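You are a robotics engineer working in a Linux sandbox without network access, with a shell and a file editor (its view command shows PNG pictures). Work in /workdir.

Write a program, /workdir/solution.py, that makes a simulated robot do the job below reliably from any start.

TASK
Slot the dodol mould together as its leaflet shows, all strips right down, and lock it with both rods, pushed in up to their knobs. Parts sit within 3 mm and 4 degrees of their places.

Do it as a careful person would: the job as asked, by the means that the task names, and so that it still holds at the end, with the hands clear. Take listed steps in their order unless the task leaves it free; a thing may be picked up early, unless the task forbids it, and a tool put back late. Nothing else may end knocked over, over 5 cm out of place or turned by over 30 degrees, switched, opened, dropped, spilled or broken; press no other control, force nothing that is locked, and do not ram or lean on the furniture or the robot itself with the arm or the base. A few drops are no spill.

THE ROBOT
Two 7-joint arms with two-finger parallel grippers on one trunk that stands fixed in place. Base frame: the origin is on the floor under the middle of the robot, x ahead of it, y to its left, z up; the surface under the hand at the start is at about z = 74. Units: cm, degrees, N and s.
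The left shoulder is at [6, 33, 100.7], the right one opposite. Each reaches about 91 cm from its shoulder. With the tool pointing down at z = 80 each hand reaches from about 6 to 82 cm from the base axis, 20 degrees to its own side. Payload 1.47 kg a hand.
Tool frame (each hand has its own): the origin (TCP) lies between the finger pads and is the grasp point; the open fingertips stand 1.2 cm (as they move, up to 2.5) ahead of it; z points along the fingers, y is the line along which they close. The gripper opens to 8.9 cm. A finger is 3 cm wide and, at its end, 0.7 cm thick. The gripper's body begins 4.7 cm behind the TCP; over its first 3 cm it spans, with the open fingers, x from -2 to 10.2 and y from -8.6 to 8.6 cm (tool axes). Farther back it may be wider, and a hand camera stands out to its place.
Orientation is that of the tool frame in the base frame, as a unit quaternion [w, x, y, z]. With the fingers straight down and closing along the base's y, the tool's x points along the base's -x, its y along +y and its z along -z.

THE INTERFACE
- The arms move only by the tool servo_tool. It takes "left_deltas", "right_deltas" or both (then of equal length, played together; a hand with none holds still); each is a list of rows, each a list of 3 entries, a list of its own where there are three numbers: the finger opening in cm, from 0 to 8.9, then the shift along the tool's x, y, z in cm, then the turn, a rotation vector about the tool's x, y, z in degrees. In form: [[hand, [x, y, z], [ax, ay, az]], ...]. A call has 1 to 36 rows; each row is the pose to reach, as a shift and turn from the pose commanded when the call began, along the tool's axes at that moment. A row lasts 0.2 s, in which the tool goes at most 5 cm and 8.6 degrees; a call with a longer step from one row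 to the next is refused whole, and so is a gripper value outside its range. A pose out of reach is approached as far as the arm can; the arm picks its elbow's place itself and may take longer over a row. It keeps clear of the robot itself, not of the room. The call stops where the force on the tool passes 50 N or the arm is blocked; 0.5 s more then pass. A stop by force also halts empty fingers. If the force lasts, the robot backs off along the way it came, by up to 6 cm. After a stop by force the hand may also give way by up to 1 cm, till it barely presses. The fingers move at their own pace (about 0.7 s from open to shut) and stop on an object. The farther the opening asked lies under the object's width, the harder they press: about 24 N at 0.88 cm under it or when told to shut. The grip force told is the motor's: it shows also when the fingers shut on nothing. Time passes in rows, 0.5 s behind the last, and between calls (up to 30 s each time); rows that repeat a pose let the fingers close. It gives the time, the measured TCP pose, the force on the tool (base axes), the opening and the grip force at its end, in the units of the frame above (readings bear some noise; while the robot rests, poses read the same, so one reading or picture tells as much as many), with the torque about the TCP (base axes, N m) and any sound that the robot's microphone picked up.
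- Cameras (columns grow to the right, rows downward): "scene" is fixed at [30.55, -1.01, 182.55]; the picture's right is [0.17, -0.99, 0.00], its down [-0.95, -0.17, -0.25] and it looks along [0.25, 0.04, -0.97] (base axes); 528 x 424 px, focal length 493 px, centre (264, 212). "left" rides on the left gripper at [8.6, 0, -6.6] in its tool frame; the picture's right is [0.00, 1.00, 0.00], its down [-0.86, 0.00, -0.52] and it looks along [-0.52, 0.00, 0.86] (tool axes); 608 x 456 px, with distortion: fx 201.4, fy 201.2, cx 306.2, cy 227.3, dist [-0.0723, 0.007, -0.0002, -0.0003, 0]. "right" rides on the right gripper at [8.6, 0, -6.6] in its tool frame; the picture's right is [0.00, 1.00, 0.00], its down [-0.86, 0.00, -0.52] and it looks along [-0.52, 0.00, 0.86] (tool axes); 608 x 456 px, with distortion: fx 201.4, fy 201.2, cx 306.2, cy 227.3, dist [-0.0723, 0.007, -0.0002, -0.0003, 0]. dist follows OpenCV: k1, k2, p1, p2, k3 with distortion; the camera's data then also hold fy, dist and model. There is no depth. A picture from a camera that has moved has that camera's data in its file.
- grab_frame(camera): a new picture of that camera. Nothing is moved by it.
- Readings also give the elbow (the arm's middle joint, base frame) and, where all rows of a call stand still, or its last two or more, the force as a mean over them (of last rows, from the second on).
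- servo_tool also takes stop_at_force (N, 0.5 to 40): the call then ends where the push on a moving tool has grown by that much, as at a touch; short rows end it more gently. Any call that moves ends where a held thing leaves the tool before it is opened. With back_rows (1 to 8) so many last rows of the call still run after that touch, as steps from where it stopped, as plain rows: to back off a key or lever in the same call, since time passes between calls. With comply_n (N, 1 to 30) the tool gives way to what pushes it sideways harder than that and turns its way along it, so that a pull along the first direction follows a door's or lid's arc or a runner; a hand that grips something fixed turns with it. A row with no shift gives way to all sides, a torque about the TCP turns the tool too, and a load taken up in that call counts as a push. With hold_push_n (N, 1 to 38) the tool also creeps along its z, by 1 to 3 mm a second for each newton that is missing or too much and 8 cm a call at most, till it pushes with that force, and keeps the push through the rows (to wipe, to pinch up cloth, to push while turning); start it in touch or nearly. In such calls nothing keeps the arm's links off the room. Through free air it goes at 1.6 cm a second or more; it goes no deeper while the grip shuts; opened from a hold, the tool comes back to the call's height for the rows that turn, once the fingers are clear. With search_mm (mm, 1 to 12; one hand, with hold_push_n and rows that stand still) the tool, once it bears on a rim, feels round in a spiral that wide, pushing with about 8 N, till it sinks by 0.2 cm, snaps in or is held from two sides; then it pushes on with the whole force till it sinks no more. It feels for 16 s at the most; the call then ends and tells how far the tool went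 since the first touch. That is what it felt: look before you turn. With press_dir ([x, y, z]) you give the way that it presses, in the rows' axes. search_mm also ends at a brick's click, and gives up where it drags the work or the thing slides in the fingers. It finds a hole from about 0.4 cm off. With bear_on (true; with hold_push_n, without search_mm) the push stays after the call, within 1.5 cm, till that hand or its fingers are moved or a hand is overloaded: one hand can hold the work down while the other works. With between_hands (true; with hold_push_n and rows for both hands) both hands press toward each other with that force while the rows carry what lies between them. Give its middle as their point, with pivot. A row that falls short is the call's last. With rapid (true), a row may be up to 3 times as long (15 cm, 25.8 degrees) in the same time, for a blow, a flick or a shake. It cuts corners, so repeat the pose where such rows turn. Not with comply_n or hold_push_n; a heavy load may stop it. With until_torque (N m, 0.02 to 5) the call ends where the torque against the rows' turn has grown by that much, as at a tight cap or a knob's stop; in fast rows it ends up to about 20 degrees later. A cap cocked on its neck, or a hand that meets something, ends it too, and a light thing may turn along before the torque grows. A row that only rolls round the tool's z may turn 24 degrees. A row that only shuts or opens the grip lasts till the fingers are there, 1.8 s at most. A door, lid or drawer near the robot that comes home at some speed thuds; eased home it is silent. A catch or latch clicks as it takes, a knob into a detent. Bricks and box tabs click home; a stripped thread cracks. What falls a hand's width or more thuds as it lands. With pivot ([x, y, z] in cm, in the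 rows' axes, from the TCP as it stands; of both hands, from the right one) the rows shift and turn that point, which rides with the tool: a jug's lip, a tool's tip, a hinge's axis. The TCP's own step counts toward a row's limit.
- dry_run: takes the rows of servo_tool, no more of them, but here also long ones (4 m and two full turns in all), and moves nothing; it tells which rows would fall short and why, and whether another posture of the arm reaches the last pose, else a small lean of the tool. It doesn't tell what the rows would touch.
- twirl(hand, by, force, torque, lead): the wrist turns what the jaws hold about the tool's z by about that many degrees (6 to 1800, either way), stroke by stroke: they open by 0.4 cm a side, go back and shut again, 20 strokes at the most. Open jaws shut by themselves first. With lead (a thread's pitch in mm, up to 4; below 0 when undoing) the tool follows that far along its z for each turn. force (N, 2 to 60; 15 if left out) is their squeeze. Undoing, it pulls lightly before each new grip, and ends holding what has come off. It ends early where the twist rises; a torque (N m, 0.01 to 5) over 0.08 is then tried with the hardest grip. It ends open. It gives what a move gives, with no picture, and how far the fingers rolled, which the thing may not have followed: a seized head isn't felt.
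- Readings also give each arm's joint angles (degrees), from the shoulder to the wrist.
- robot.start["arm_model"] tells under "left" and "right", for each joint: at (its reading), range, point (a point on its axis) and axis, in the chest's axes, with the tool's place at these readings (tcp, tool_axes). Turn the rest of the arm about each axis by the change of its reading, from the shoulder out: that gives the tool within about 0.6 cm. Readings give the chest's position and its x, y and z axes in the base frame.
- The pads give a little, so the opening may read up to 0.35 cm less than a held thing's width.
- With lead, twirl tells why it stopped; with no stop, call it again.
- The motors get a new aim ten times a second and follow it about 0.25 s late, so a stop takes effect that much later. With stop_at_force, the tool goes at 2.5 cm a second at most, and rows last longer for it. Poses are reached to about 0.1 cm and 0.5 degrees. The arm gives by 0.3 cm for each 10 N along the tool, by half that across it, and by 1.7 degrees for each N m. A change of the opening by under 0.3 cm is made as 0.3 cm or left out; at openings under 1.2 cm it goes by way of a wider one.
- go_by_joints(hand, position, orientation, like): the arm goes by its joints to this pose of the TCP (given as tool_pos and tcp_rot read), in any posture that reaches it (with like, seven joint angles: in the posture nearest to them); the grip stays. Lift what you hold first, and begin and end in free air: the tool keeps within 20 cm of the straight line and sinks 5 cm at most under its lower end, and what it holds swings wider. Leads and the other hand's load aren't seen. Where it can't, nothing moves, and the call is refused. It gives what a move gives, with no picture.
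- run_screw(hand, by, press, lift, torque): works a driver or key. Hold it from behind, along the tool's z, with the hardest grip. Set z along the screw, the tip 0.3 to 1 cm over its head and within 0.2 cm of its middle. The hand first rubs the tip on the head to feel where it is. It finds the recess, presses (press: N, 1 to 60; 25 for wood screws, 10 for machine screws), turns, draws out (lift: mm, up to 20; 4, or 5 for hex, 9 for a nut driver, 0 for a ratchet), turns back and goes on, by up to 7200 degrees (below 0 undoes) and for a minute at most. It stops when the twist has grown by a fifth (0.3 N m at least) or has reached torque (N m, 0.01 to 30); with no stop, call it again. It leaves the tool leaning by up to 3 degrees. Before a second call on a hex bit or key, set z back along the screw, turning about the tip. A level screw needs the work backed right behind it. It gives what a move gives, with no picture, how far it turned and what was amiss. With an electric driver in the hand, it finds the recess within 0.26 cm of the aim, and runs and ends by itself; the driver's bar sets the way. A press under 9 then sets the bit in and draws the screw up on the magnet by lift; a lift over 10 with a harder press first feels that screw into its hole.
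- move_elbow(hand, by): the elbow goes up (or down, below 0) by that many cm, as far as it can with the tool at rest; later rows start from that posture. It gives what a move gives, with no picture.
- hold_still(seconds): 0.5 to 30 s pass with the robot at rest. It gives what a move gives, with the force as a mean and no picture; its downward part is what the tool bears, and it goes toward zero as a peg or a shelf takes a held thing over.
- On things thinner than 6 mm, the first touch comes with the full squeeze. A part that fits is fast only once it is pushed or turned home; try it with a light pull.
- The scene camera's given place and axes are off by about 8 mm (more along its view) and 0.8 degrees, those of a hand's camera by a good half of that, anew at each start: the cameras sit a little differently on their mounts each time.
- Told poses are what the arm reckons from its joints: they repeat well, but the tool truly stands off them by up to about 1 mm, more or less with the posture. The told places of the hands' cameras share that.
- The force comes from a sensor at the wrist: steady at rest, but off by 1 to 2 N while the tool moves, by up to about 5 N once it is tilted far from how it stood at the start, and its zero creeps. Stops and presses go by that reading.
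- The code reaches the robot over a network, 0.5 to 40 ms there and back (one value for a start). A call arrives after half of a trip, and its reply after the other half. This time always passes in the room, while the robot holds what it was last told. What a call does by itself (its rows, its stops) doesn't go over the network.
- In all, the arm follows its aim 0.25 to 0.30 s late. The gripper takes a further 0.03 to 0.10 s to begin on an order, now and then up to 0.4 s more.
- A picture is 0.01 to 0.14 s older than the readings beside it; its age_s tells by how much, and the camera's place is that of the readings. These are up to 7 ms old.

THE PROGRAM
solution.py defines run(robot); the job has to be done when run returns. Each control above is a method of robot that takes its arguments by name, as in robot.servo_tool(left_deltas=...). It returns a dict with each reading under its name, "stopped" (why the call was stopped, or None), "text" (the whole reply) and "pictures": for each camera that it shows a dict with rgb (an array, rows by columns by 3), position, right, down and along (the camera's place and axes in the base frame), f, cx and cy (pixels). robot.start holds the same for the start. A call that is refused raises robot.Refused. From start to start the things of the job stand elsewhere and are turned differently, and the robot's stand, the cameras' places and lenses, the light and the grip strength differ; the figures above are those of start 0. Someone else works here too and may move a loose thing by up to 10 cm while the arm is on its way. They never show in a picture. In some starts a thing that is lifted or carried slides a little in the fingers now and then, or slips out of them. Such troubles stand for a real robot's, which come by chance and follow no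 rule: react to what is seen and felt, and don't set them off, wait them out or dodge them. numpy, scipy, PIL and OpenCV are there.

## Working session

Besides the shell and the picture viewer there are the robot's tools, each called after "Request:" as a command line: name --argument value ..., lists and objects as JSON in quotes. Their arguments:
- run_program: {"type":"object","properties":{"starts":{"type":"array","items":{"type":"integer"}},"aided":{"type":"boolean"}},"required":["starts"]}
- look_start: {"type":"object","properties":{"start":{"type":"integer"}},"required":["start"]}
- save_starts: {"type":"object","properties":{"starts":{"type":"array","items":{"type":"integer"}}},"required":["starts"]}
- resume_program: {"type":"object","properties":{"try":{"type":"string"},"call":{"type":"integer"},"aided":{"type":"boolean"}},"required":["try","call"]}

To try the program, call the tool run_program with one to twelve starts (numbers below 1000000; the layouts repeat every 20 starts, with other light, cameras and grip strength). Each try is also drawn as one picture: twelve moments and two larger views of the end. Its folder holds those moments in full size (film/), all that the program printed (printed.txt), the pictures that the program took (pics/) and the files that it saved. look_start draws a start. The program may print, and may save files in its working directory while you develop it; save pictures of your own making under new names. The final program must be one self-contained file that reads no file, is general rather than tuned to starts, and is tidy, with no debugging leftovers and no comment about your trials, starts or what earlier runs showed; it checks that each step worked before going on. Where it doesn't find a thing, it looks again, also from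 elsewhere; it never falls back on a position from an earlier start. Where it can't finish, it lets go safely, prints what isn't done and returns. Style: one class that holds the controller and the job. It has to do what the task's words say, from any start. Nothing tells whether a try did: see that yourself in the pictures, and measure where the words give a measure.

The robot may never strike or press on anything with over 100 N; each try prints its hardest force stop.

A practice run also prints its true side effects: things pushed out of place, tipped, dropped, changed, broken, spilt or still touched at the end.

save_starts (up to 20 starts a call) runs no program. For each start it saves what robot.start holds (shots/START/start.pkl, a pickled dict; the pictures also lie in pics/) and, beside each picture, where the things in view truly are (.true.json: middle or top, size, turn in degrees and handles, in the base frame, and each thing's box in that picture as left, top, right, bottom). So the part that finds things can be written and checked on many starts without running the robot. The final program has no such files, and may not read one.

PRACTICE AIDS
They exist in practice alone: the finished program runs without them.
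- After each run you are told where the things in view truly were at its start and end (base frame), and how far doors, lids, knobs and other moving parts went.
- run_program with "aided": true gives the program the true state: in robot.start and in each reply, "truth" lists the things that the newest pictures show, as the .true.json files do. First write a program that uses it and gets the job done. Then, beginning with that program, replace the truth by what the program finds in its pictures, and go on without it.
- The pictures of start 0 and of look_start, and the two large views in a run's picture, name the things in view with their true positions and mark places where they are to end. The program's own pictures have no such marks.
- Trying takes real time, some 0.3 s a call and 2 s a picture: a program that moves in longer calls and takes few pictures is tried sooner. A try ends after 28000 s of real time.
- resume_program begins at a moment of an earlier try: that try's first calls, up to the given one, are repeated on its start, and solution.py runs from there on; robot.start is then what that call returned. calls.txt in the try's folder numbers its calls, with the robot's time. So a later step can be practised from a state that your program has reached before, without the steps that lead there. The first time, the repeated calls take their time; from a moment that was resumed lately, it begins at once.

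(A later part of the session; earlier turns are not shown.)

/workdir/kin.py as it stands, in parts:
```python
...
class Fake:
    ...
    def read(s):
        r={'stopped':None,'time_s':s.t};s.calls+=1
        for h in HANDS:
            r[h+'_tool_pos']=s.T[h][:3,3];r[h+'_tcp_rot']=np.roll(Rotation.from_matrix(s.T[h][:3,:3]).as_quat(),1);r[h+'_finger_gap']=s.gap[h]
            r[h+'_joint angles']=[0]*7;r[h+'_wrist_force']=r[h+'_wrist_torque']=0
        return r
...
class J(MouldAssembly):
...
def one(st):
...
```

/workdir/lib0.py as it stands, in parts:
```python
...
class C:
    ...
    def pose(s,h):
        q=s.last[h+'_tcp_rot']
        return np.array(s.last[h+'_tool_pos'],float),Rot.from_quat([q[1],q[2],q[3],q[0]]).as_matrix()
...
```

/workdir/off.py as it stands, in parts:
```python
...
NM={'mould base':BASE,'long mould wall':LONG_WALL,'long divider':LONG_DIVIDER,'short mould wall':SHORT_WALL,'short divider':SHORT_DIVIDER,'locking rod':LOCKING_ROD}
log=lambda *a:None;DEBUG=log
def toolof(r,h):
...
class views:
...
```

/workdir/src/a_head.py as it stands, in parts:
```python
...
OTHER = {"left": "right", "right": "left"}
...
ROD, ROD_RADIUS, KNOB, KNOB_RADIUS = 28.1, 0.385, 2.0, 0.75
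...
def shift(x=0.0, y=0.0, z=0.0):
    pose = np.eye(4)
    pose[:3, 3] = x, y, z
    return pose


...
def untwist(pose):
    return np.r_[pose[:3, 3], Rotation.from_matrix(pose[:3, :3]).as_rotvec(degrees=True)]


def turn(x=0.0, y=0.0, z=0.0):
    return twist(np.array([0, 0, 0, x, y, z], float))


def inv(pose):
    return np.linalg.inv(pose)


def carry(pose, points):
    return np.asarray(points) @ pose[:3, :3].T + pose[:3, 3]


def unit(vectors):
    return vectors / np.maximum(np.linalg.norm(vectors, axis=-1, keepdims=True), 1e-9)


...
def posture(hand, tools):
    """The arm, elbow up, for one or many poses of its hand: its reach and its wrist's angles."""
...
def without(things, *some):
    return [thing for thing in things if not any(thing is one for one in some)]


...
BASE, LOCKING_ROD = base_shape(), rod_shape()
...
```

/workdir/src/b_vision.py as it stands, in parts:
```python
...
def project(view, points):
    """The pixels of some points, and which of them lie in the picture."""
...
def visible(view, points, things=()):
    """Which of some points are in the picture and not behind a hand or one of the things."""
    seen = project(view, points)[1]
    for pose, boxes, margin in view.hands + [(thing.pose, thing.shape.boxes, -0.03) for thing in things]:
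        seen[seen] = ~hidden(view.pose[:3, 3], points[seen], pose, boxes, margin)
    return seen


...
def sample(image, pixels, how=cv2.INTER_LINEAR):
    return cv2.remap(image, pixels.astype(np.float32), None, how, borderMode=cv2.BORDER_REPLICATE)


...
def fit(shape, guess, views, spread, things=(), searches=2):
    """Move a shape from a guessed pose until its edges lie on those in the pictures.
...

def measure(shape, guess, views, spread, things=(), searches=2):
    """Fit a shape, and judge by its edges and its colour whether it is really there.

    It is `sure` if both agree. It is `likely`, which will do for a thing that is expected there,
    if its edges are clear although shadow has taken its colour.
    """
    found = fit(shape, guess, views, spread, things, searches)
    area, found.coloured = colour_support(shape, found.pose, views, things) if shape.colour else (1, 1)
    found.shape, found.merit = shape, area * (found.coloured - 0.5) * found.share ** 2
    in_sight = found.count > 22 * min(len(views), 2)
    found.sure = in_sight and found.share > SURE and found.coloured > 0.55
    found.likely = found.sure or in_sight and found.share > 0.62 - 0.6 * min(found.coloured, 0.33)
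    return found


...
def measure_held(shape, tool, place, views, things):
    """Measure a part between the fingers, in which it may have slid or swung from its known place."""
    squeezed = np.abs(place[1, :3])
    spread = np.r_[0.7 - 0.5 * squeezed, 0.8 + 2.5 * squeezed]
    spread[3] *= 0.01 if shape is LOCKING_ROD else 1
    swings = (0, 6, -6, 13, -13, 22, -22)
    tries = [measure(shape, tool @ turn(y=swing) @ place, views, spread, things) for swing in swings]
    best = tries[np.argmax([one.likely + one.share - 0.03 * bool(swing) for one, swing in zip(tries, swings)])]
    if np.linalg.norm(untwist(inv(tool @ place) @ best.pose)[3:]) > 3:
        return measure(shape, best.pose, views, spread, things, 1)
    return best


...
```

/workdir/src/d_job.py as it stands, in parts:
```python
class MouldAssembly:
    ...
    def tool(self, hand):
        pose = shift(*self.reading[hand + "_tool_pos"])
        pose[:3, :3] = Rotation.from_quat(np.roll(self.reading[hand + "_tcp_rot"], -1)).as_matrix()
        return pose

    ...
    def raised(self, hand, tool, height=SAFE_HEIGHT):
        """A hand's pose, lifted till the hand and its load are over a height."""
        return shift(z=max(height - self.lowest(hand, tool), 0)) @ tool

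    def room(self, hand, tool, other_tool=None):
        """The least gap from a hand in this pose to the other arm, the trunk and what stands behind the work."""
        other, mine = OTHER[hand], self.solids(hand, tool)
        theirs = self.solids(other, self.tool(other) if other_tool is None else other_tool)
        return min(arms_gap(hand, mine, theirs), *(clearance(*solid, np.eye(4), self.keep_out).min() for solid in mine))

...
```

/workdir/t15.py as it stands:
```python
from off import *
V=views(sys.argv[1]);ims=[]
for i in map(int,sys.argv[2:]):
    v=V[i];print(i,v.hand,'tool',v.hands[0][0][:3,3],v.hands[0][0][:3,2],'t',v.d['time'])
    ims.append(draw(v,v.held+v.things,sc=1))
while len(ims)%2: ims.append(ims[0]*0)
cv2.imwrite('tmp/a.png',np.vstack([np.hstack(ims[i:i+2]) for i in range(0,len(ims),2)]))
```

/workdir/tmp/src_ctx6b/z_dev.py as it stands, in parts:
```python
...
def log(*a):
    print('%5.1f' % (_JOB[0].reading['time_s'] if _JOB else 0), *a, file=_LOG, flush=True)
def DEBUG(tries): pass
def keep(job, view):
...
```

Request:
run_program --starts '[60,64,70,71,73]' --aided true

```text
start 60: the program ran to its end; ended at 851 s after 451 calls; force stops 0; side effects: none; picture: runs/030_start60/film.png
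truly, at the start (base frame, cm): mould base middle [55.4, 7.8, 77.5], turned -96.0 degrees; long divider middle [54.1, 48.4, 76.9], turned -2.0 degrees; long mould wall middle [54.9, 53.0, 74.5], turned 1.0 degrees; long mould wall middle [53.8, 39.4, 76.9], turned -2.0 degrees; long divider middle [53.7, 35.4, 76.9], turned -2.0 degrees; short divider middle [53.6, -13.1, 76.9], turned 6.0 degrees; short mould wall middle [54.1, -17.7, 76.9], turned 6.0 degrees; short divider middle [54.6, -22.2, 76.9], turned 6.0 degrees; short mould wall middle [55.1, -26.8, 76.9], turned 6.0 degrees; short divider middle [55.7, -31.4, 76.9], turned 6.0 degrees; locking rod middle [53.6, 31.1, 75.6], turned 178.0 degrees; locking rod middle [53.5, 27.4, 75.6], turned 178.0 degrees; mould rod board middle [53.8, 37.9, 75.1], turned -92.0 degrees; mould strip board middle [54.6, -22.2, 75.1], turned -84.0 degrees
truly, at the end (base frame, cm): mould base middle [55.4, 7.8, 77.5], turned -96.0 degrees; long divider middle [57.7, 7.6, 77.5], turned -96.0 degrees; long mould wall middle [48.4, 8.5, 77.5], turned -96.0 degrees; long mould wall middle [62.4, 7.1, 77.5], turned -96.0 degrees; long divider middle [53.2, 8.1, 77.5], turned -96.0 degrees; short divider middle [55.9, 12.3, 77.5], turned -6.0 degrees; short mould wall middle [56.3, 17.0, 77.5], turned -6.0 degrees; short divider middle [54.9, 3.4, 77.5], turned -6.0 degrees; short mould wall middle [54.5, -1.4, 77.5], turned -6.0 degrees; short divider middle [55.4, 7.9, 77.5], turned -6.0 degrees; locking rod middle [48.2, 7.4, 79.6], turned -96.0 degrees; locking rod middle [62.2, 5.9, 79.6], turned -96.0 degrees; mould rod board middle [53.8, 37.8, 75.1], turned -92.0 degrees; stirrer pan middle [73.0, -51.5, 77.6], turned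 -90.0 degrees; mould strip board middle [54.5, -21.1, 75.1], turned -84.0 degrees; blue syrup pan middle [74.0, 68.0, 77.7], turned 0.0 degrees
Setback: a long wall had to be drawn into the open
The mould is slotted together and locked.

start 64: the program ran to its end; ended at 787 s after 447 calls; force stops 0; side effects: none; picture: runs/030_start64/film.png
truly, at the start (base frame, cm): mould base middle [65.2, -1.4, 77.5], turned -89.0 degrees; long divider middle [64.2, 38.0, 76.9], turned -1.0 degrees; long mould wall middle [64.2, 33.5, 76.9], turned -1.0 degrees; long mould wall middle [64.1, 29.0, 76.9], turned -1.0 degrees; long divider middle [64.1, 25.0, 76.9], turned -1.0 degrees; short divider middle [63.6, -22.8, 76.9], turned -1.0 degrees; short mould wall middle [55.1, -17.6, 74.5], turned -180.0 degrees; short divider middle [63.5, -32.0, 76.9], turned -1.0 degrees; short mould wall middle [58.6, -47.5, 75.7], turned 5.0 degrees; short divider middle [63.4, -41.2, 76.9], turned -1.0 degrees; locking rod middle [64.1, 20.7, 75.6], turned 179.0 degrees; locking rod middle [64.1, 17.0, 75.6], turned 179.0 degrees; mould strip board middle [63.5, -32.0, 75.1], turned -91.0 degrees; mould rod board middle [64.1, 27.5, 75.1], turned -91.0 degrees
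truly, at the end (base frame, cm): mould base middle [65.2, -1.4, 77.5], turned -89.0 degrees; long divider middle [67.4, -1.4, 77.5], turned -89.0 degrees; long mould wall middle [72.2, -1.3, 77.5], turned 91.0 degrees; long mould wall middle [58.2, -1.4, 77.5], turned -89.0 degrees; long divider middle [62.9, -1.4, 77.5], turned -89.0 degrees; short divider middle [65.1, 3.1, 77.5], turned 1.0 degrees; short mould wall middle [65.3, -10.6, 77.5], turned 1.0 degrees; short divider middle [65.2, -1.4, 77.5], turned 0.0 degrees; short mould wall middle [65.1, 7.8, 77.5], turned 0.0 degrees; short divider middle [65.3, -5.9, 77.5], turned 1.0 degrees; locking rod middle [72.2, -2.5, 79.6], turned -90.0 degrees; locking rod middle [58.3, -2.6, 79.6], turned -89.0 degrees; mould strip board middle [63.5, -32.0, 75.1], turned -91.0 degrees; mould rod board middle [64.1, 27.6, 75.1], turned -91.0 degrees; blue syrup pan middle [84.0, 58.0, 77.7], turned 0.0 degrees; stirrer pan middle [83.0, -61.5, 77.6], turned -90.0 degrees
The mould is slotted together and locked.

start 70: the program ran to its end; ended at 1021 s after 517 calls; force stops 0; side effects: none; picture: runs/030_start70/film.png
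truly, at the start (base frame, cm): mould base middle [67.2, 3.2, 77.5], turned -86.0 degrees; long divider middle [63.3, 44.2, 76.9], turned 3.0 degrees; long mould wall middle [57.7, 47.7, 74.5], turned 3.0 degrees; long mould wall middle [63.7, 35.2, 76.9], turned 3.0 degrees; long divider middle [63.9, 31.2, 76.9], turned 3.0 degrees; short divider middle [62.0, -17.7, 76.9], turned -3.0 degrees; short mould wall middle [61.8, -22.3, 76.9], turned -3.0 degrees; short divider middle [61.6, -26.9, 76.9], turned -3.0 degrees; short mould wall middle [61.4, -31.5, 76.9], turned -3.0 degrees; short divider middle [61.1, -36.1, 76.9], turned -3.0 degrees; locking rod middle [64.1, 26.9, 75.6], turned -177.0 degrees; locking rod middle [64.3, 23.2, 75.6], turned -177.0 degrees; mould strip board middle [61.6, -26.9, 75.1], turned -93.0 degrees; mould rod board middle [63.8, 33.7, 75.1], turned -87.0 degrees
truly, at the end (base frame, cm): mould base middle [67.2, 3.2, 77.5], turned -86.0 degrees; long divider middle [69.5, 3.4, 77.5], turned -86.0 degrees; long mould wall middle [60.3, 2.8, 77.5], turned 94.0 degrees; long mould wall middle [74.2, 3.7, 77.5], turned 94.0 degrees; long divider middle [65.0, 3.1, 77.5], turned -86.0 degrees; short divider middle [67.2, 3.3, 77.5], turned 4.0 degrees; short mould wall middle [67.8, -6.0, 77.5], turned 4.0 degrees; short divider middle [67.0, 7.7, 77.5], turned -176.0 degrees; short mould wall middle [66.7, 12.5, 77.5], turned -176.0 degrees; short divider middle [67.6, -1.2, 77.5], turned 4.0 degrees; locking rod middle [74.4, 0.5, 79.6], turned -86.0 degrees; locking rod middle [60.3, 1.6, 79.6], turned -86.0 degrees; mould rod board middle [63.8, 33.6, 75.1], turned -87.0 degrees; mould strip board middle [61.6, -26.9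, 75.1], turned -93.0 degrees; stirrer pan middle [83.0, -56.5, 77.6], turned -90.0 degrees; blue syrup pan middle [84.0, 63.0, 77.7], turned 0.0 degrees
Setback: a long wall had to be drawn into the open
Setback: a short wall slipped out of the fingers
Setback: a short divider slipped out of the fingers
The mould is slotted together and locked.

start 71: the program ran to its end; ended at 1130 s after 560 calls; force stops 0; side effects: none; picture: runs/030_start71/film.png
truly, at the start (base frame, cm): mould base middle [49.2, 8.8, 77.5], turned -86.0 degrees; long divider middle [44.2, 48.7, 76.9], turned 0.0 degrees; long mould wall middle [46.4, 52.1, 75.7], turned 3.0 degrees; long mould wall middle [44.3, 39.7, 76.9], turned 0.0 degrees; long divider middle [44.3, 35.7, 76.9], turned 0.0 degrees; short divider middle [44.9, -13.5, 76.9], turned 11.0 degrees; short mould wall middle [45.8, -18.0, 76.9], turned 11.0 degrees; short divider middle [46.7, -22.5, 76.9], turned 11.0 degrees; short mould wall middle [33.9, -25.6, 74.5], turned -78.0 degrees; short divider middle [48.5, -31.5, 76.9], turned 11.0 degrees; locking rod middle [44.4, 31.4, 75.6], turned -180.0 degrees; locking rod middle [44.4, 27.7, 75.6], turned -180.0 degrees; mould rod board middle [44.3, 38.2, 75.1], turned -89.0 degrees; mould strip board middle [46.7, -22.5, 75.1], turned -79.0 degrees
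truly, at the end (base frame, cm): mould base middle [49.2, 9.0, 77.5], turned -87.0 degrees; long divider middle [51.4, 9.1, 77.5], turned -87.0 degrees; long mould wall middle [56.2, 9.4, 77.5], turned -87.0 degrees; long mould wall middle [42.2, 8.6, 77.5], turned -87.0 degrees; long divider middle [46.9, 8.9, 77.5], turned -87.0 degrees; short divider middle [49.5, 4.5, 77.5], turned 3.0 degrees; short mould wall middle [48.6, 18.2, 77.5], turned 3.0 degrees; short divider middle [48.9, 13.5, 77.5], turned 4.0 degrees; short mould wall middle [49.7, -0.2, 77.5], turned 3.0 degrees; short divider middle [49.2, 9.0, 77.5], turned 4.0 degrees; locking rod middle [56.2, 8.2, 79.6], turned -86.0 degrees; locking rod middle [42.4, 7.4, 79.6], turned -87.0 degrees; stirrer pan middle [68.0, -51.5, 77.6], turned -90.0 degrees; mould rod board middle [44.3, 37.9, 75.1], turned -90.0 degrees; blue syrup pan middle [69.0, 68.0, 77.7], turned 0.0 degrees; mould strip board middle [46.7, -22.7, 75.1], turned -79.0 degrees
truly, parts that move: green gift box right outer wall turns from 90 (shut) to 0 (open) degrees: -0 at the start, -0 to -0 on the way, -0 at the end
Setback: a long divider slipped out of the fingers
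Setback: a short wall had to be drawn into the open
Setback: a short wall slipped out of the fingers
Setback: a short divider had to be drawn into the open
The mould is slotted together and locked.

start 73: the program ran to its end; ended at 826 s after 445 calls; force stops 0; side effects: none; picture: runs/030_start73/film.png
truly, at the start (base frame, cm): mould base middle [70.4, -2.0, 77.5], turned -84.0 degrees; long divider middle [64.5, 39.2, 76.9], turned -2.0 degrees; long mould wall middle [64.4, 34.7, 76.9], turned -2.0 degrees; long mould wall middle [64.3, 30.2, 76.9], turned -2.0 degrees; long divider middle [64.2, 26.2, 76.9], turned -2.0 degrees; short divider middle [68.6, -24.0, 76.9], turned -2.0 degrees; short mould wall middle [55.3, -30.5, 74.9], turned -87.0 degrees; short divider middle [68.3, -33.2, 76.9], turned -2.0 degrees; short mould wall middle [68.2, -37.8, 76.9], turned -2.0 degrees; short divider middle [68.1, -42.4, 76.9], turned -2.0 degrees; locking rod middle [64.1, 21.9, 75.6], turned 178.0 degrees; locking rod middle [64.0, 18.2, 75.6], turned 178.0 degrees; mould rod board middle [64.2, 28.7, 75.1], turned -92.0 degrees; mould strip board middle [68.3, -33.2, 75.1], turned -92.0 degrees
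truly, at the end (base frame, cm): mould base middle [70.4, -1.9, 77.5], turned -84.0 degrees; long divider middle [72.6, -1.7, 77.5], turned -84.0 degrees; long mould wall middle [63.4, -2.7, 77.5], turned -84.0 degrees; long mould wall middle [77.3, -1.2, 77.5], turned -84.0 degrees; long divider middle [68.1, -2.2, 77.5], turned 96.0 degrees; short divider middle [69.9, 2.5, 77.5], turned 6.0 degrees; short mould wall middle [71.3, -11.2, 77.5], turned -174.0 degrees; short divider middle [70.4, -2.0, 77.5], turned 6.0 degrees; short mould wall middle [69.4, 7.2, 77.5], turned 6.0 degrees; short divider middle [70.8, -6.4, 77.5], turned 6.0 degrees; locking rod middle [77.5, -2.3, 79.6], turned -84.0 degrees; locking rod middle [63.5, -3.8, 79.6], turned -84.0 degrees; mould strip board middle [68.3, -33.2, 75.1], turned -92.0 degrees; mould rod board middle [64.2, 28.9, 75.1], turned -92.0 degrees; blue syrup pan middle [89.0, 58.0, 77.7], turned 0.0 degrees; stirrer pan middle [88.0, -61.5, 77.6], turned -90.0 degrees
Setback: a short wall had to be drawn into the open
The mould is slotted together and locked.
```

```bash
cd /workdir && n=$(grep -n 'PICK rod' runs/030_start70/log.txt | head -1 | cut -d: -f1); tail -n +$n runs/030_start70/log.txt | grep -v 'view \|  base ' | cut -c1-150 | tr -s ' '
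```

```text
723.8 PICK rod [64.18 26.86 75.65] left [ 3.5 0. 1.7 180. 0. 0. ] 1.6
729.2 pic 120 left call 361
729.2 relocate rod 81 0.64 0.97 [-0.08 -0.01 -0.08 -0. -0.18 0.06]
735.0 astray left [-0.02 -0.06 -0.75 -0.34 -0.2 -0.18] stopped in row 20 (left hand): the force on the tool changed by as much as was asked; the c
735.0 pic 121 left call 364
735.0 relocate rod 124 0.67 0.89 [-0.01 -0.02 -0.04 -0. -0.12 -0.07]
735.0 grip miss [0.01 0.09 0.09 0.34 0.31 0.25] True [67.57 27.06 77.32]
737.5 shut 0.76 [-0.2, 0.0, 0.2] [0.02, 0.02, -0.03]
738.6 lifted 0.76 [0.0, -0.2, -0.6] [0.04, -0.01, -0.03]
738.6 HANDOVER left [56. 1.61 92. 0. 0. 60. ] [-14.34 0. 1.35 179.01 -0. 18.82]
742.8 astray right [ 0.06 0.04 0.16 0.11 0.23 -0.23] None [0.2, 0.5, 0.1] 8.88
754.7 pic 122 right call 372
763.3 pic 123 right call 375
763.3 pic 124 left call 376
763.3 sight 133 0.57 0.89 [ 2.04 -0.03 -1.32 0.07 -24.68 -0.33]
769.6 pic 125 right call 379
769.6 relocate rod 177 0.55 0.91 [-0.08 -0.01 0.01 -0. -0.14 0.04]
769.6 grip miss [-0.14 -0.02 0.02 0.09 0.43 -0.13] False [50.14 -8.36 85.82]
772.1 shut 1.48 [-0.5, 0.8, 0.5] [-0.11, 0.03, -0.02]
774.6 astray left [-0.15 0.02 0.08 0.21 0.18 0.1 ] None [0.0, 0.0, -0.3] 3.8
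774.6 handed 1.48 [0.0, 0.5, 0.6] [-0.1, 0.05, 0.0]
783.7 pic 126 left call 386
786.8 pic 127 left call 388
786.8 pic 128 right call 389
786.8 sight 161 0.71 0.92 [-0.14 -0.01 -0.66 0. 2.41 0.2 ]
792.0 astray left [ 0.09 -0.11 0.1 -0.23 0.13 -0.34] None [-0.1, -0.1, 0.0] 8.88
792.0 pic 129 left call 392
794.3 pic 130 left call 394
794.3 pic 131 right call 395
794.3 sight 165 0.77 0.91 [ 0.08 -0.06 -0.02 -0. 0.83 -0.18]
794.3 line up [ 0.01 0.09 -0.13 0.42 0.96 -0.28]
798.1 pic 132 left call 398
800.5 pic 133 left call 400
800.5 pic 134 right call 401
800.5 sight 165 0.76 0.92 [-0.09 -0.01 -0.07 -0. -0.38 0.08]
800.5 line up [-0.11 0.08 -0.12 0.35 -0.43 0.04]
802.3 astray right [-0.13 -0.08 0.09 0.33 0.05 0.13] None [0.2, 0.5, -0.3] 1.44
809.0 astray left [-0.14 0.16 -0.36 0.23 0.23 0.34] None [0.1, -0.3, -0.9] 8.88
831.2 advanced 0 0.04 [-0.1, 0.6, 0.2] [-0.1, 0.01, 0.0]
835.6 astray left [ 0.25 -0.14 0.04 0.11 -0.11 -0.57] None [-0.2, 0.1, -0.4] 8.88
835.6 pic 135 left call 415
837.6 pic 136 left call 417
837.6 pic 137 right call 418
837.6 sight 147 0.69 0.89 [ 0.35 0.03 -0.05 0. 0.51 -0.01]
837.6 line up [ 0.4 -0.11 -0.08 -0. 0.53 -0.34]
841.2 pic 138 left call 421
843.2 pic 139 left call 423
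843.2 pic 140 right call 424
843.2 sight 145 0.69 0.89 [ 0.19 0.02 0.03 0. -0.09 -0.02]
843.2 line up [ 0.21 -0.04 0.03 -0.17 -0.17 0.15]
848.1 advanced 0 -0.04 [-0.1, 0.5, 0.4] [-0.08, 0.01, 0.0]
851.8 pic 141 left call 431
851.8 pic 142 right call 432
851.8 misfit 127 0.61 0.96 [-0.04 0.04 -0.18 -0.04 0.06 -0.21]
851.8 PICK rod [64.39 23.13 75.67] left [ 3.5 0. 1.7 180. 0. 0. ] 1.6
855.2 pic 143 left call 434
855.2 relocate rod 81 0.65 0.96 [-0.13 -0.01 -0.08 0. -0.18 0.21]
860.9 astray left [ 0.11 0.01 -0.74 0.01 -0.44 -0.01] stopped in row 20 (left hand): the force on the tool changed by as much as was asked; the c
860.9 pic 144 left call 437
860.9 relocate rod 124 0.69 0.88 [-0.03 -0.04 -0.04 0. -0.11 -0.17]
860.9 grip miss [-0.14 0.04 0.07 -0.01 0.54 0.18] True [67.85 23.28 77.34]
863.3 shut 0.76 [0.0, 0.1, -0.5] [-0.01, -0.01, -0.02]
864.4 lifted 0.76 [-0.3, 0.1, -0.6] [0.0, -0.07, -0.02]
864.4 HANDOVER left [56. 1.61 92. 0. 0. 60. ] [-14.34 0. 1.35 179.01 -0. 18.82]
868.5 astray left [-0.13 -0.17 0.07 -0.24 0.27 0.1 ] None [0.1, 0.1, -0.5] 0.76
881.7 pic 145 right call 445
891.0 pic 146 right call 448
891.0 pic 147 left call 449
891.0 sight 137 0.73 0.92 [ 0.07 -0.06 0.12 0. 0.52 0.26]
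896.6 pic 148 right call 452
896.6 relocate rod 181 0.72 0.93 [-0. -0.01 -0. -0. -0.01 0.01]
896.6 grip miss [ 0.03 -0.04 -0.11 -0.02 -0.32 0.05] False [ 48.79 -10.82 93.31]
899.0 shut 1.48 [-0.7, 1.2, 0.2] [-0.11, 0.07, 0.08]
901.8 handed 1.48 [0.4, 0.7, 0.3] [-0.12, 0.08, 0.02]
910.0 pic 149 left call 459
913.5 pic 150 left call 461
913.5 pic 151 right call 462
913.5 sight 160 0.65 0.98 [-0.13 0. -0.11 0. 0.1 -0.03]
916.8 UNWIND left [98.8, 42.6, -44.1, 100.8, -26.6, 29.5, 89.5]
926.0 unwound [-4.6, 5.5, -12.2, 108.4, 1.3, 66.3, -17.2]
932.4 pic 152 left call 469
935.0 pic 153 left call 471
935.0 pic 154 right call 472
935.0 sight 164 0.61 0.98 [-0.02 -0.02 -0. 0. 0.15 0.05]
935.0 line up [-0.03 -0.12 -0.1 -0.07 0.22 0.01]
965.8 advanced 0 0.06 [1.5, 0.3, 0.0] [-0.1, 0.05, -0.03]
970.2 pic 155 left call 486
972.3 pic 156 left call 488
972.3 pic 157 right call 489
972.3 sight 144 0.75 0.95 [ 0.04 -0.05 0.01 0. -0.04 -0.52]
972.3 line up [ 0.16 -0.13 0.01 0.08 -0.15 -0.51]
975.3 pic 158 left call 492
977.4 pic 159 left call 494
977.4 pic 160 right call 495
977.4 sight 146 0.71 0.95 [ 0.03 -0.05 0.03 0. 0.04 -0.01]
977.4 line up [ 0.06 -0.04 -0.02 0.1 -0.04 0.06]
983.4 astray right [-0.35 0.05 -0.01 0.18 -0.17 0.21] None [-0.3, -4.0, 0.5] 1.48
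983.4 advanced 0 0.36 [-0.3, -4.0, 0.5] [-0.1, 0.1, 0.06]
986.3 astray right [ 0.29 -0.02 0.02 -0.49 0.31 -0.05] None [0.8, 0.4, 0.2] 2.36
987.5 pic 161 left call 503
987.5 pic 162 right call 504
987.5 misfit 120 0.67 0.96 [-0.01 -0.03 -0.16 -0.01 -0.01 0.11]
991.8 pic 163 left call 506
1000.6 pic 164 left call 509
1004.5 pic 165 right call 511
1008.9 pic 166 right call 513
1008.9 misfit 217 0.78 0.91 [ 0.04 0.01 -0. 0.04 0. 0.02]
1008.9 misfit 210 0.71 0.94 [-0. 0.03 0.02 -0. 0.02 -0.03]
1008.9 misfit 188 0.79 1.00 [ 0.04 0.01 -0.01 0.04 0.02 0.02]
1008.9 misfit 204 0.78 1.00 [ 0.03 0.07 -0.01 0.03 0.03 0.01]
1008.9 misfit 183 0.80 1.00 [ 0.05 0.08 0. 0.05 0.02 -0. ]
1008.9 misfit 289 0.68 0.92 [-0.12 0.06 -0.02 -0.12 0.12 -0.11]
1008.9 misfit 288 0.79 0.96 [ 0.07 -0.05 -0.11 0.07 -0. -0.07]
1020.6 RESULT []
1020.6 cpu 167
```

View /workdir/runs/030_start70/film.png

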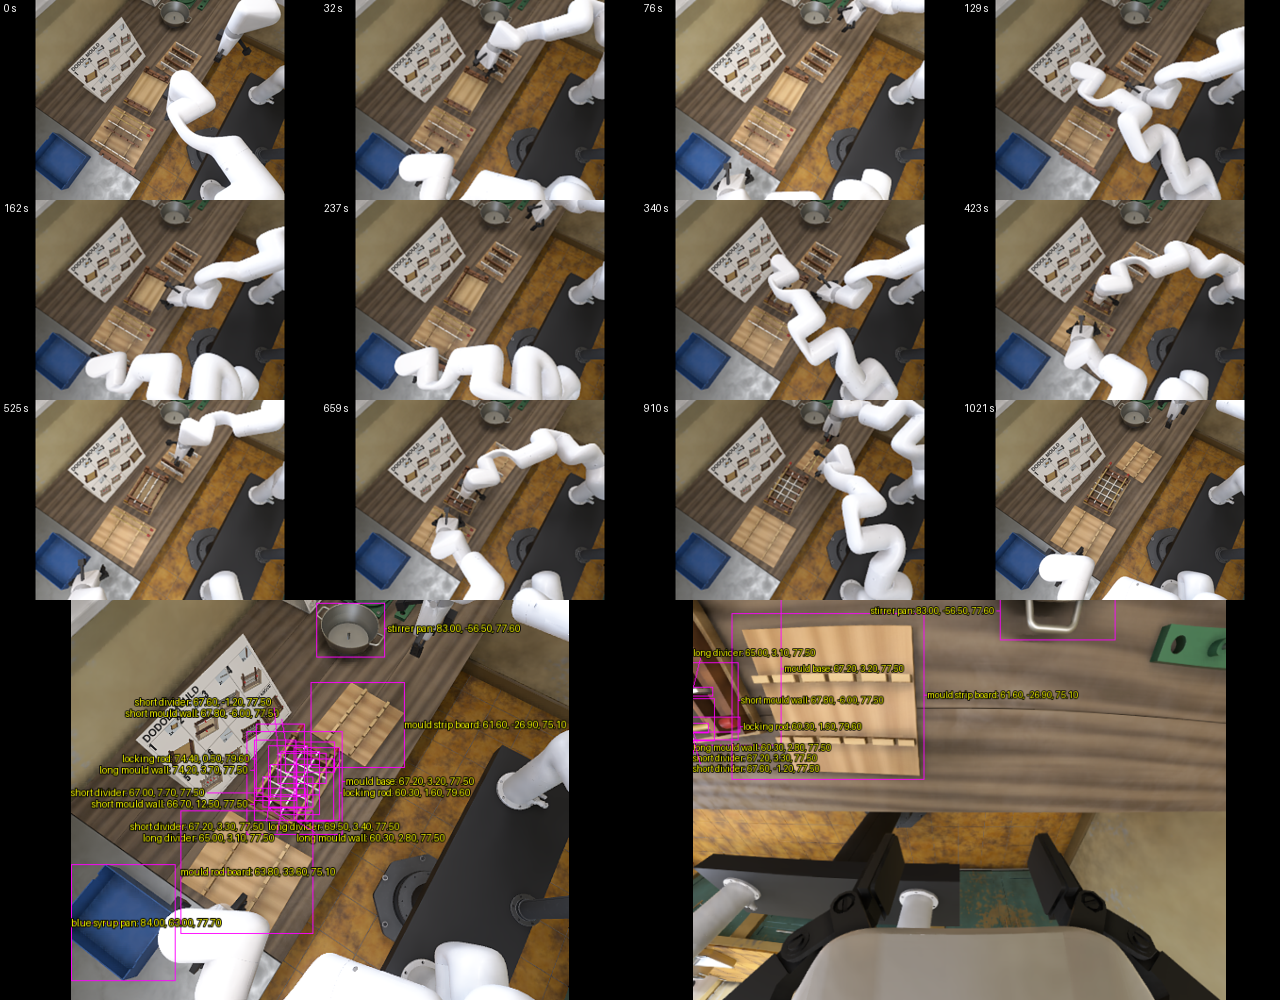

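```bash
cd /workdir && python3 t15.py 030_start70 122 123 125 128 138 141 | cut -c1-60
```

```text
122 right tool [46.75  9.15 88.65] [ 0.61 -0.36 -0.71] t 754
123 right tool [ 48.08 -12.23 101.14] [ 0.1   0.18 -0.98] t 
125 right tool [50.14 -8.36 85.82] [ 0.3   0.51 -0.8 ] t 769
128 right tool [ 76.64 -39.44  84.04] [ 0.16  0.21 -0.97] t 
138 left tool [63.63  5.27 84.41] [-0. -0. -1.] t 841.2
141 left tool [59.33 -1.07 88.67] [ 0.26 -0.   -0.97] t 851.
```

View /workdir/tmp/a.png

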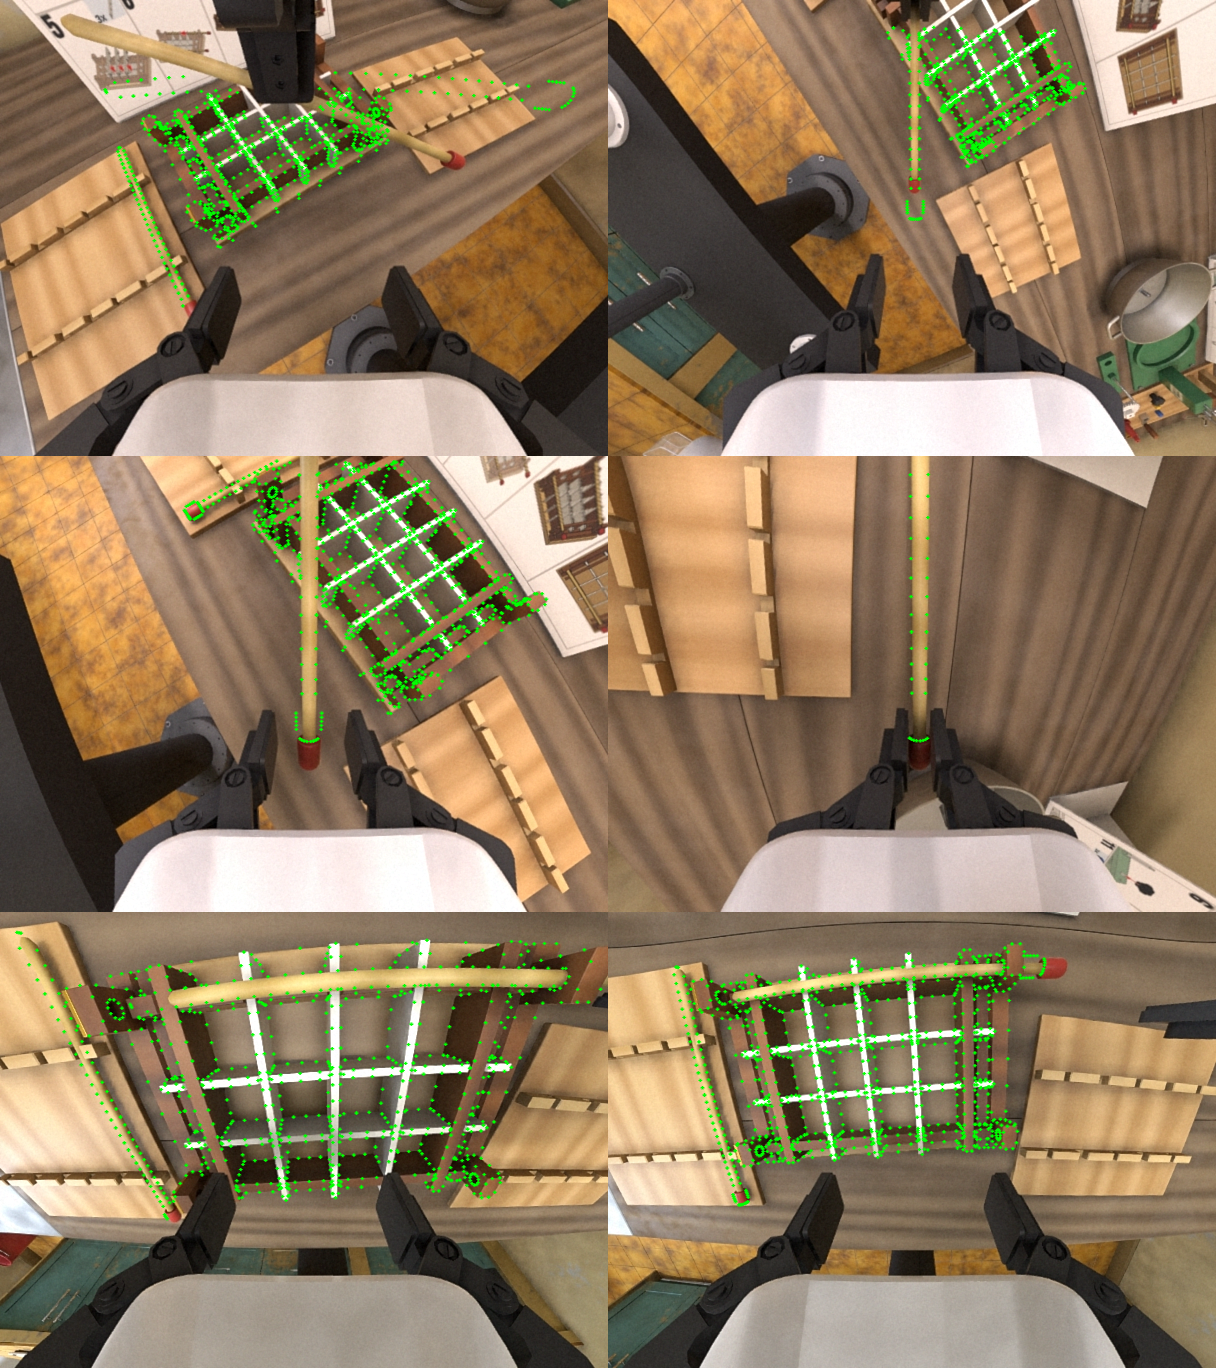

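```bash
cd /workdir; python3 - <<'E'
import glob,re,numpy as np
sw=[];adv=[]
for f in sorted(glob.glob('runs/0[123]*/log.txt')):
    if int(f[5:8])<17: continue
    part=None;last=None
    for l in open(f):
        if 'PICK' in l: part=' '.join(l.split()[2:4]).split('[')[0]
        m=re.search(r'sight .*\[(.*)\]',l)
        if m:
            v=np.array(m.group(1).split(),float)
            if np.abs(v[3:]).max()>4 or np.abs(v[:3]).max()>.9: print(f[5:16],l.split()[0],part,v.round(1))
        m=re.search(r'advanced \S+ (\S+) \[(.*?)\]',l)
        if m: last=(float(m.group(1)),np.array(m.group(2).split(','),float)[1])
        if 'misfit' in l and last: adv.append(last);last=None
print(len(adv),sorted((round(-b,1),a) for a,b in adv)[:25])
E
grep -c cpu tmp/syn2.txt; grep -B1 'Not in\|Error\|index\|DRAW' tmp/syn2.txt | cut -c1-420; grep -o 'Setback: [^'"'"']*' tmp/syn2.txt | sort | uniq -c
```

```text
018_start30 711.5 rod  [-0.1 -0.  -0.6  0.  -6.4  0.7]
018_start30 803.6 rod  [ 0.4  0.  -0.4  0.  -5.3 -0.2]
018_start33 696.8 rod  [-0.   0.  -0.5  0.  -5.3  0.2]
022_start44 361.4 short wall [ -0.6  -0.1   0.7  -1.6 -11.   -0.4]
022_start44 870.7 rod  [ 0.  -0.1  0.8 -0.  -4.6  0.5]
022_start56 488.0 rod  [  0.3   0.   -2.5  -0.  -22.5   0.2]
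025_start47 260.1 long wall [-0.  -0.  -0.  -0.5  6.3  0. ]
025_start47 600.9 long wall [-0.   0.   0.1  0.4  5.1 -0.1]
025_start47 745.8 long wall [ 0.   0.   0.4 -0.2  5.2 -0.2]
025_start47 755.4 long wall [ 0.  -0.   0.4  0.3  5.8  0.3]
025_start48 419.6 short wall [-0.  -0.   0.4  0.3  4.2 -0. ]
025_start53 523.6 short wall [-0.3 -0.1 -1.  -0.3 -1.1  0.2]
030_start70 763.3 rod  [  2.   -0.   -1.3   0.1 -24.7  -0.3]
030_start71 888.1 rod  [ -0.5  -0.1  -0.6   0.  -11.   -0. ]
83 [(np.float64(-1.8), 24.18), (np.float64(-0.5), -0.04), (np.float64(-0.4), 0.38), (np.float64(-0.0), 0.3), (np.float64(0.1), 0.37), (np.float64(0.1), 0.39), (np.float64(0.2), 0.31), (np.float64(0.3), 0.36), (np.float64(0.3), 0.38), (np.float64(0.4), 0.35), (np.float64(0.4), 0.35), (np.float64(0.4), 0.37), (np.float64(0.5), 0.31), (np.float64(0.5), 0.35), (np.float64(0.5), 0.36), (np.float64(0.5), 0.37), (np.float64(0.5), 0.39), (np.float64(0.6), 0.35), (np.float64(0.6), 0.47), (np.float64(0.7), 0.36), (np.float64(0.7), 0.38), (np.float64(0.8), 0.35), (np.float64(0.8), 0.35), (np.float64(0.8), 0.37), (np.float64(0.8), 0.37)]
120
     ['s1 Setback: a long wall had to be drawn into the open'] []
1063 [68. 10.] -4 cpu78 t630 calls260 n12 gap4.0 DRAW L(-3,12) L(-0,12) L(-0,12) L(0,0) L(-5,24) R(-5,0) L(-5,12) R(-5,12) R(-0,12) L(4,0)>R(-14,12)[0,12] L(4,0)>R(-14,12)[0,12]
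--
     [] []
1067 [67. 14.] -9 cpu17 t652 calls270 n12 gap0.9 DRAW L(0,0) L(9,0) L(0,0) L(0,0) L(-5,12) R(0,0)>L(5,24)[30,63] L(-0,12) R(-5,12) R(-0,12) L(4,0)>R(-14,12)[0,12] L(4,0)>R(-14,12)[0,12]
--
     [] []
1069 [69. 13.] -6 cpu58 t835 calls330 n12 gap4.9 DRAW L(2,36) DRAG[-1.  0.] 3s DRAG[0. 1.] 5s DRAG[-1.5  0. ] 6s DRAG[-5.8 15.1] 5s L(-0,24) L(0,0) L(0,0) L(-5,12) R(-5,0) L(-5,12) R(-5,12) R(-0,12) L(4,0)>R(-14,12)[0,12] L(4,0)>R(-14,12)[0,12]
--
1087 [59. -7.] -1 cpu49 t945 calls350 n12 gap5.3 L(0,15) L(-0,0) L(0,15) L(0,0) R(0,0) R(0,0) R(0,0) R(0,0) R(0,0) L(4,0) L(4,0)>R(-14,12)[0,12][('long wall', array([68., 28., 76.,  0.,  0., 95.]))]
     ['s9 Setback: there is no room for the right arm to move', 's10 Setback: no rod was found', 's10 Not in place: rod'] []
--
     [] []
1096 [68. 13.] -5 cpu16 t639 calls263 n12 gap4.6 DRAW L(-0,12) L(-0,0) L(-0,12) L(0,0) L(-5,12) R(-5,0) L(-0,12) R(-5,12) R(-0,12) L(4,0)>R(-14,12)[0,12] L(4,0)>R(-14,12)[0,12]
--
     [] []
1125 [68. -3.] 2 cpu20 t667 calls277 n12 gap3.9 DRAW L(0,0)>R(7,0)[60,30]>L(-3,36)[45,55] L(-0,12) L(-3,12) L(-0,12) R(-5,0) R(-0,0) R(-0,12) R(-0,12) R(0,0) L(4,0)>R(-14,12)[0,12] L(2,0)>R(-15,24)[0,24]
--
1154 [58. -8.] -3 cpu34 t969 calls362 n12 gap6.0 L(0,15) L(-0,0)>R(-7,0)[30,60] L(0,15) L(0,0) R(0,0) R(0,0) R(0,0) R(0,0) R(0,0) L(4,0) L(4,0)>R(-14,12)[0,12][('long wall', array([  53.,   39.,   74.,    1., -127., -127.]))]
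     ['s9 Setback: there is no room for the right arm to move', 's10 Setback: no rod was found', 's10 Not in place: rod'] []
     12 Setback: a long wall had to be drawn into the open
      3 Setback: a short wall had to be drawn into the open
      2 Setback: no rod was found
      5 Setback: the base had to be drawn within reach
      2 Setback: there is no room for the right arm to move
```

```bash
cd /workdir && cat > t33.py <<'E'
import kin,traceback
from kin import *
old=J.follow;n=[0]
def f(s,hand,path):
    if not path and n[0]<2:
        n[0]+=1;fr=traceback.extract_stack();g=sys._getframe(1).f_locals.get('goal')
        o=OTHER[hand]
        sys.stdout.write(' '.join('%s:%d'%(x.name,x.lineno) for x in fr[-6:])+'\n'+str((hand,'at',untwist(s.tool(hand)),'goal',untwist(g),'room now',s.room(hand,s.tool(hand)),'room goal',s.room(hand,g),'room raised',s.room(hand,s.raised(hand,g)),'other',untwist(s.tool(o)),bool(s.held[o]),s.opening))+'\n')
        sys.stdout.write(str((vars(posture(hand,g)),vars(posture(o,s.tool(o)))))+'\n')
    return old(s,hand,path)
J.follow=f
for a in sys.argv[1:]: n[0]=0;print(one(int(a))[:20])
E
python3 t33.py 1087 | sed 's/np.float64//g; s/array//g'
```

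```text
install:760 fetch:636 hand_over:609 watch:242 travel:129 f:6
('right', 'at', ([  54.,  -47.,   98., -180.,   -0.,   -0.]), 'goal', ([ 43.27,   3.88,  88.71, 151.23, -40.52,  62.64]), 'room now', (15.350748935513622), 'room goal', (2.6566102811792356), 'room raised', (2.6566102811792356), 'other', ([ 54.4 ,  -0.64,  93.08, 155.88,  90.  ,   0.  ]), True, {'left': 0, 'right': 8.9})
({'reach': (45.09775260657764), 'bend': (61.59451677976245), 'swing': (-53.496052975128286), 'roll': (-124.16242816457205), 'wrist': ([ 27.61,   5.66, 109.19]), 'elbow': ([ 12.85, -20.75, 126.99])}, {'reach': (54.10866177087224), 'bend': (65.26241393271877), 'swing': (7.246686479184284e-14), 'roll': (94.79929655778132), 'wrist': ([ 48.16,   3.7 , 117.78]), 'elbow': ([ 19.98,  23.28, 125.16])})
install:760 fetch:636 hand_over:609 watch:242 travel:129 f:6
('right', 'at', ([  54.,  -47.,   98., -180.,   -0.,   -0.]), 'goal', ([ 43.27,   3.88,  88.71, 151.23, -40.52,  62.64]), 'room now', (15.350748935513622), 'room goal', (2.6566102811792054), 'room raised', (2.6566102811792054), 'other', ([ 54.4 ,  -0.64,  93.08, 155.88,  90.  ,   0.  ]), True, {'left': 0, 'right': 8.9})
({'reach': (45.09775260657764), 'bend': (61.59451677976245), 'swing': (-53.496052975128286), 'roll': (-124.16242816457205), 'wrist': ([ 27.61,   5.66, 109.19]), 'elbow': ([ 12.85, -20.75, 126.99])}, {'reach': (54.10866177087221), 'bend': (65.26241393271877), 'swing': (7.386648418695083e-14), 'roll': (94.79929655778129), 'wrist': ([ 48.16,   3.7 , 117.78]), 'elbow': ([ 19.98,  23.28, 125.16])})
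1087 [59. -7.] -1 cp
```

```bash
cd /workdir && python3 - <<'E'
def sub(f,a,b,n=1):
    s=open(f).read(); assert s.count(a)==n,(f,a,s.count(a)); open(f,'w').write(s.replace(a,b))
f='src/b_vision.py'
sub(f,'''def measure(shape''','''def knob_offset(pose, views, things):
    """How far along a rod its knob's colour lies from where the pose has it; 0 if that is not plain."""
    offsets, redness = np.linspace(-8, 8, 81), 0
    for view in views:
        toward = unit(carry(inv(pose), view.pose[:3, 3]) * [0, 1, 1])
        points = carry(pose, np.outer(offsets + (KNOB - ROD) / 2, [1, 0, 0]) + 0.5 * toward)
        red = sample(view.colours["red"], project(view, points)[0][None])[0]
        redness = redness + (red - 0.4) * visible(view, points, things)
    scores = np.convolve(redness, np.convolve(np.ones(9), np.ones(3) / 3), "same")
    KNOBLOG(scores, offsets)  #DEV
    return offsets[scores.argmax()] if scores.max() > max(scores[40] + 2.5, 1.5) else 0


def measure(shape''')
sub(f,'''    found = fit(shape, guess, views, spread, things, searches)
    area''','''    found = fit(shape, guess, views, spread, things, searches)
    offset = knob_offset(found.pose, views, things) if shape is LOCKING_ROD else 0
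    if abs(offset) > 0.7:
        log('   KNOB offset', offset, found.share)  #DEV
        found = fit(shape, found.pose @ shift(offset), views, spread, things, searches)
    area''')
sub(f,'''    swings = (0, 6, -6, 13, -13, 22, -22)
    tries = [measure(shape, tool @ turn(y=swing) @ place, views, spread, things) for swing in swings]
''','''    swings, pads = (0, 6, -6, 13, -13, 21, -21, 29, -29, 37, -37), shift(z=1.6)
    tries = [measure(shape, tool @ pads @ turn(y=swing) @ inv(pads) @ place, views, spread, things) for swing in swings]
''')
sub('src/z_dev.py','def DEBUG(tries): pass','def DEBUG(*a): pass\nKNOBLOG = DEBUG')
sub('off.py','DEBUG=log','DEBUG=KNOBLOG=log')
E
cat > t34.py <<'E'
from off import *
import off
last=[]
off.KNOBLOG=lambda s,o:last.append((s[40],s.max(),o[s.argmax()]))
rows=[]
for run in sorted(glob.glob('runs/019*')+glob.glob('runs/022*')+glob.glob('runs/030*')):
    V=views(run[5:]);n=len(V)
    for i,v in enumerate(V.L):
        h=[P for nm,P in v['held'].values() if nm=='rod']
        if h and i+1<n and V.L[i-1]['time']==v['time']:
            nx=[P for nm,P in V.L[i+1]['held'].values() if nm=='rod']
            vs=[V[k] for k in (i-2,i-1,i)];r=knob_offset(h[0],vs,vs[-1].things);rows.append(('held',run[5:],i,r,*last[-1]))
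    vs=[V[k] for k in range(n-4,n)];th=vs[-1].things
    for t in th:
        if t.shape is LOCKING_ROD: r=knob_offset(t.pose,vs,without(th,t));rows.append(('review',run[5:],n-1,r,*last[-1]))
for k in ('held','review'):
    a=np.array([r[4:] for r in rows if r[0]==k]);print(k,len(a),'score at 0 pct',np.percentile(a[:,0],[0,2,5,10,50,90]),'argmax pct',np.percentile(a[:,2],[0,2,5,50,95,98,100]))
for r in rows:
    if r[3] or r[4]<1: print(r[:3],np.array(r[3:]))
E
time python3 t34.py
```

```text
held 219 score at 0 pct [-7.33 -5.65  4.41  4.92  7.42 10.26] argmax pct [-2.4  -1.64 -0.6   0.    0.2   0.33  2.  ]
review 46 score at 0 pct [-11.01   2.4    6.13  11.22  14.3   15.62] argmax pct [-2.   -0.38 -0.2   0.    0.15  0.2   0.2 ]
('held', '019_start40', 126) [-0.6   4.79  9.95 -0.6 ]
('held', '019_start43', 91) [-0.6   5.76  9.94 -0.6 ]
('held', '019_start46', 95) [-0.6   5.79  9.9  -0.6 ]
('held', '019_start46', 112) [-0.8   4.35  9.78 -0.8 ]
('held', '019_start47', 110) [-0.6   5.44  8.94 -0.6 ]
('held', '022_start56', 95) [ 0.   -7.2  -1.04  1.8 ]
('held', '022_start56', 115) [-0.8   4.93 10.31 -0.8 ]
('held', '030_start60', 104) [-0.6   5.96  9.9  -0.6 ]
('held', '030_start70', 124) [ 0.   -7.2  -1.55  2.  ]
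('held', '030_start70', 128) [-2.2  -6.8   5.12 -2.2 ]
('held', '030_start70', 131) [-2.2  -7.33 10.38 -2.2 ]
('held', '030_start70', 134) [-2.   -7.27  8.23 -2.  ]
('held', '030_start70', 137) [-2.2  -3.6   4.74 -2.2 ]
('held', '030_start70', 140) [-2.4  -3.6   4.99 -2.4 ]
('review', '030_start70', 166) [ -2.   -11.01  20.    -2.  ]
('held', '030_start71', 134) [ 0.   -0.2   0.47  0.4 ]
('held', '030_start71', 144) [-1.    0.11  5.06 -1.  ]
('held', '030_start71', 157) [-0.6   5.35 10.12 -0.6 ]
real	0m17.777s
user	0m16.058s
sys	0m1.168s
```

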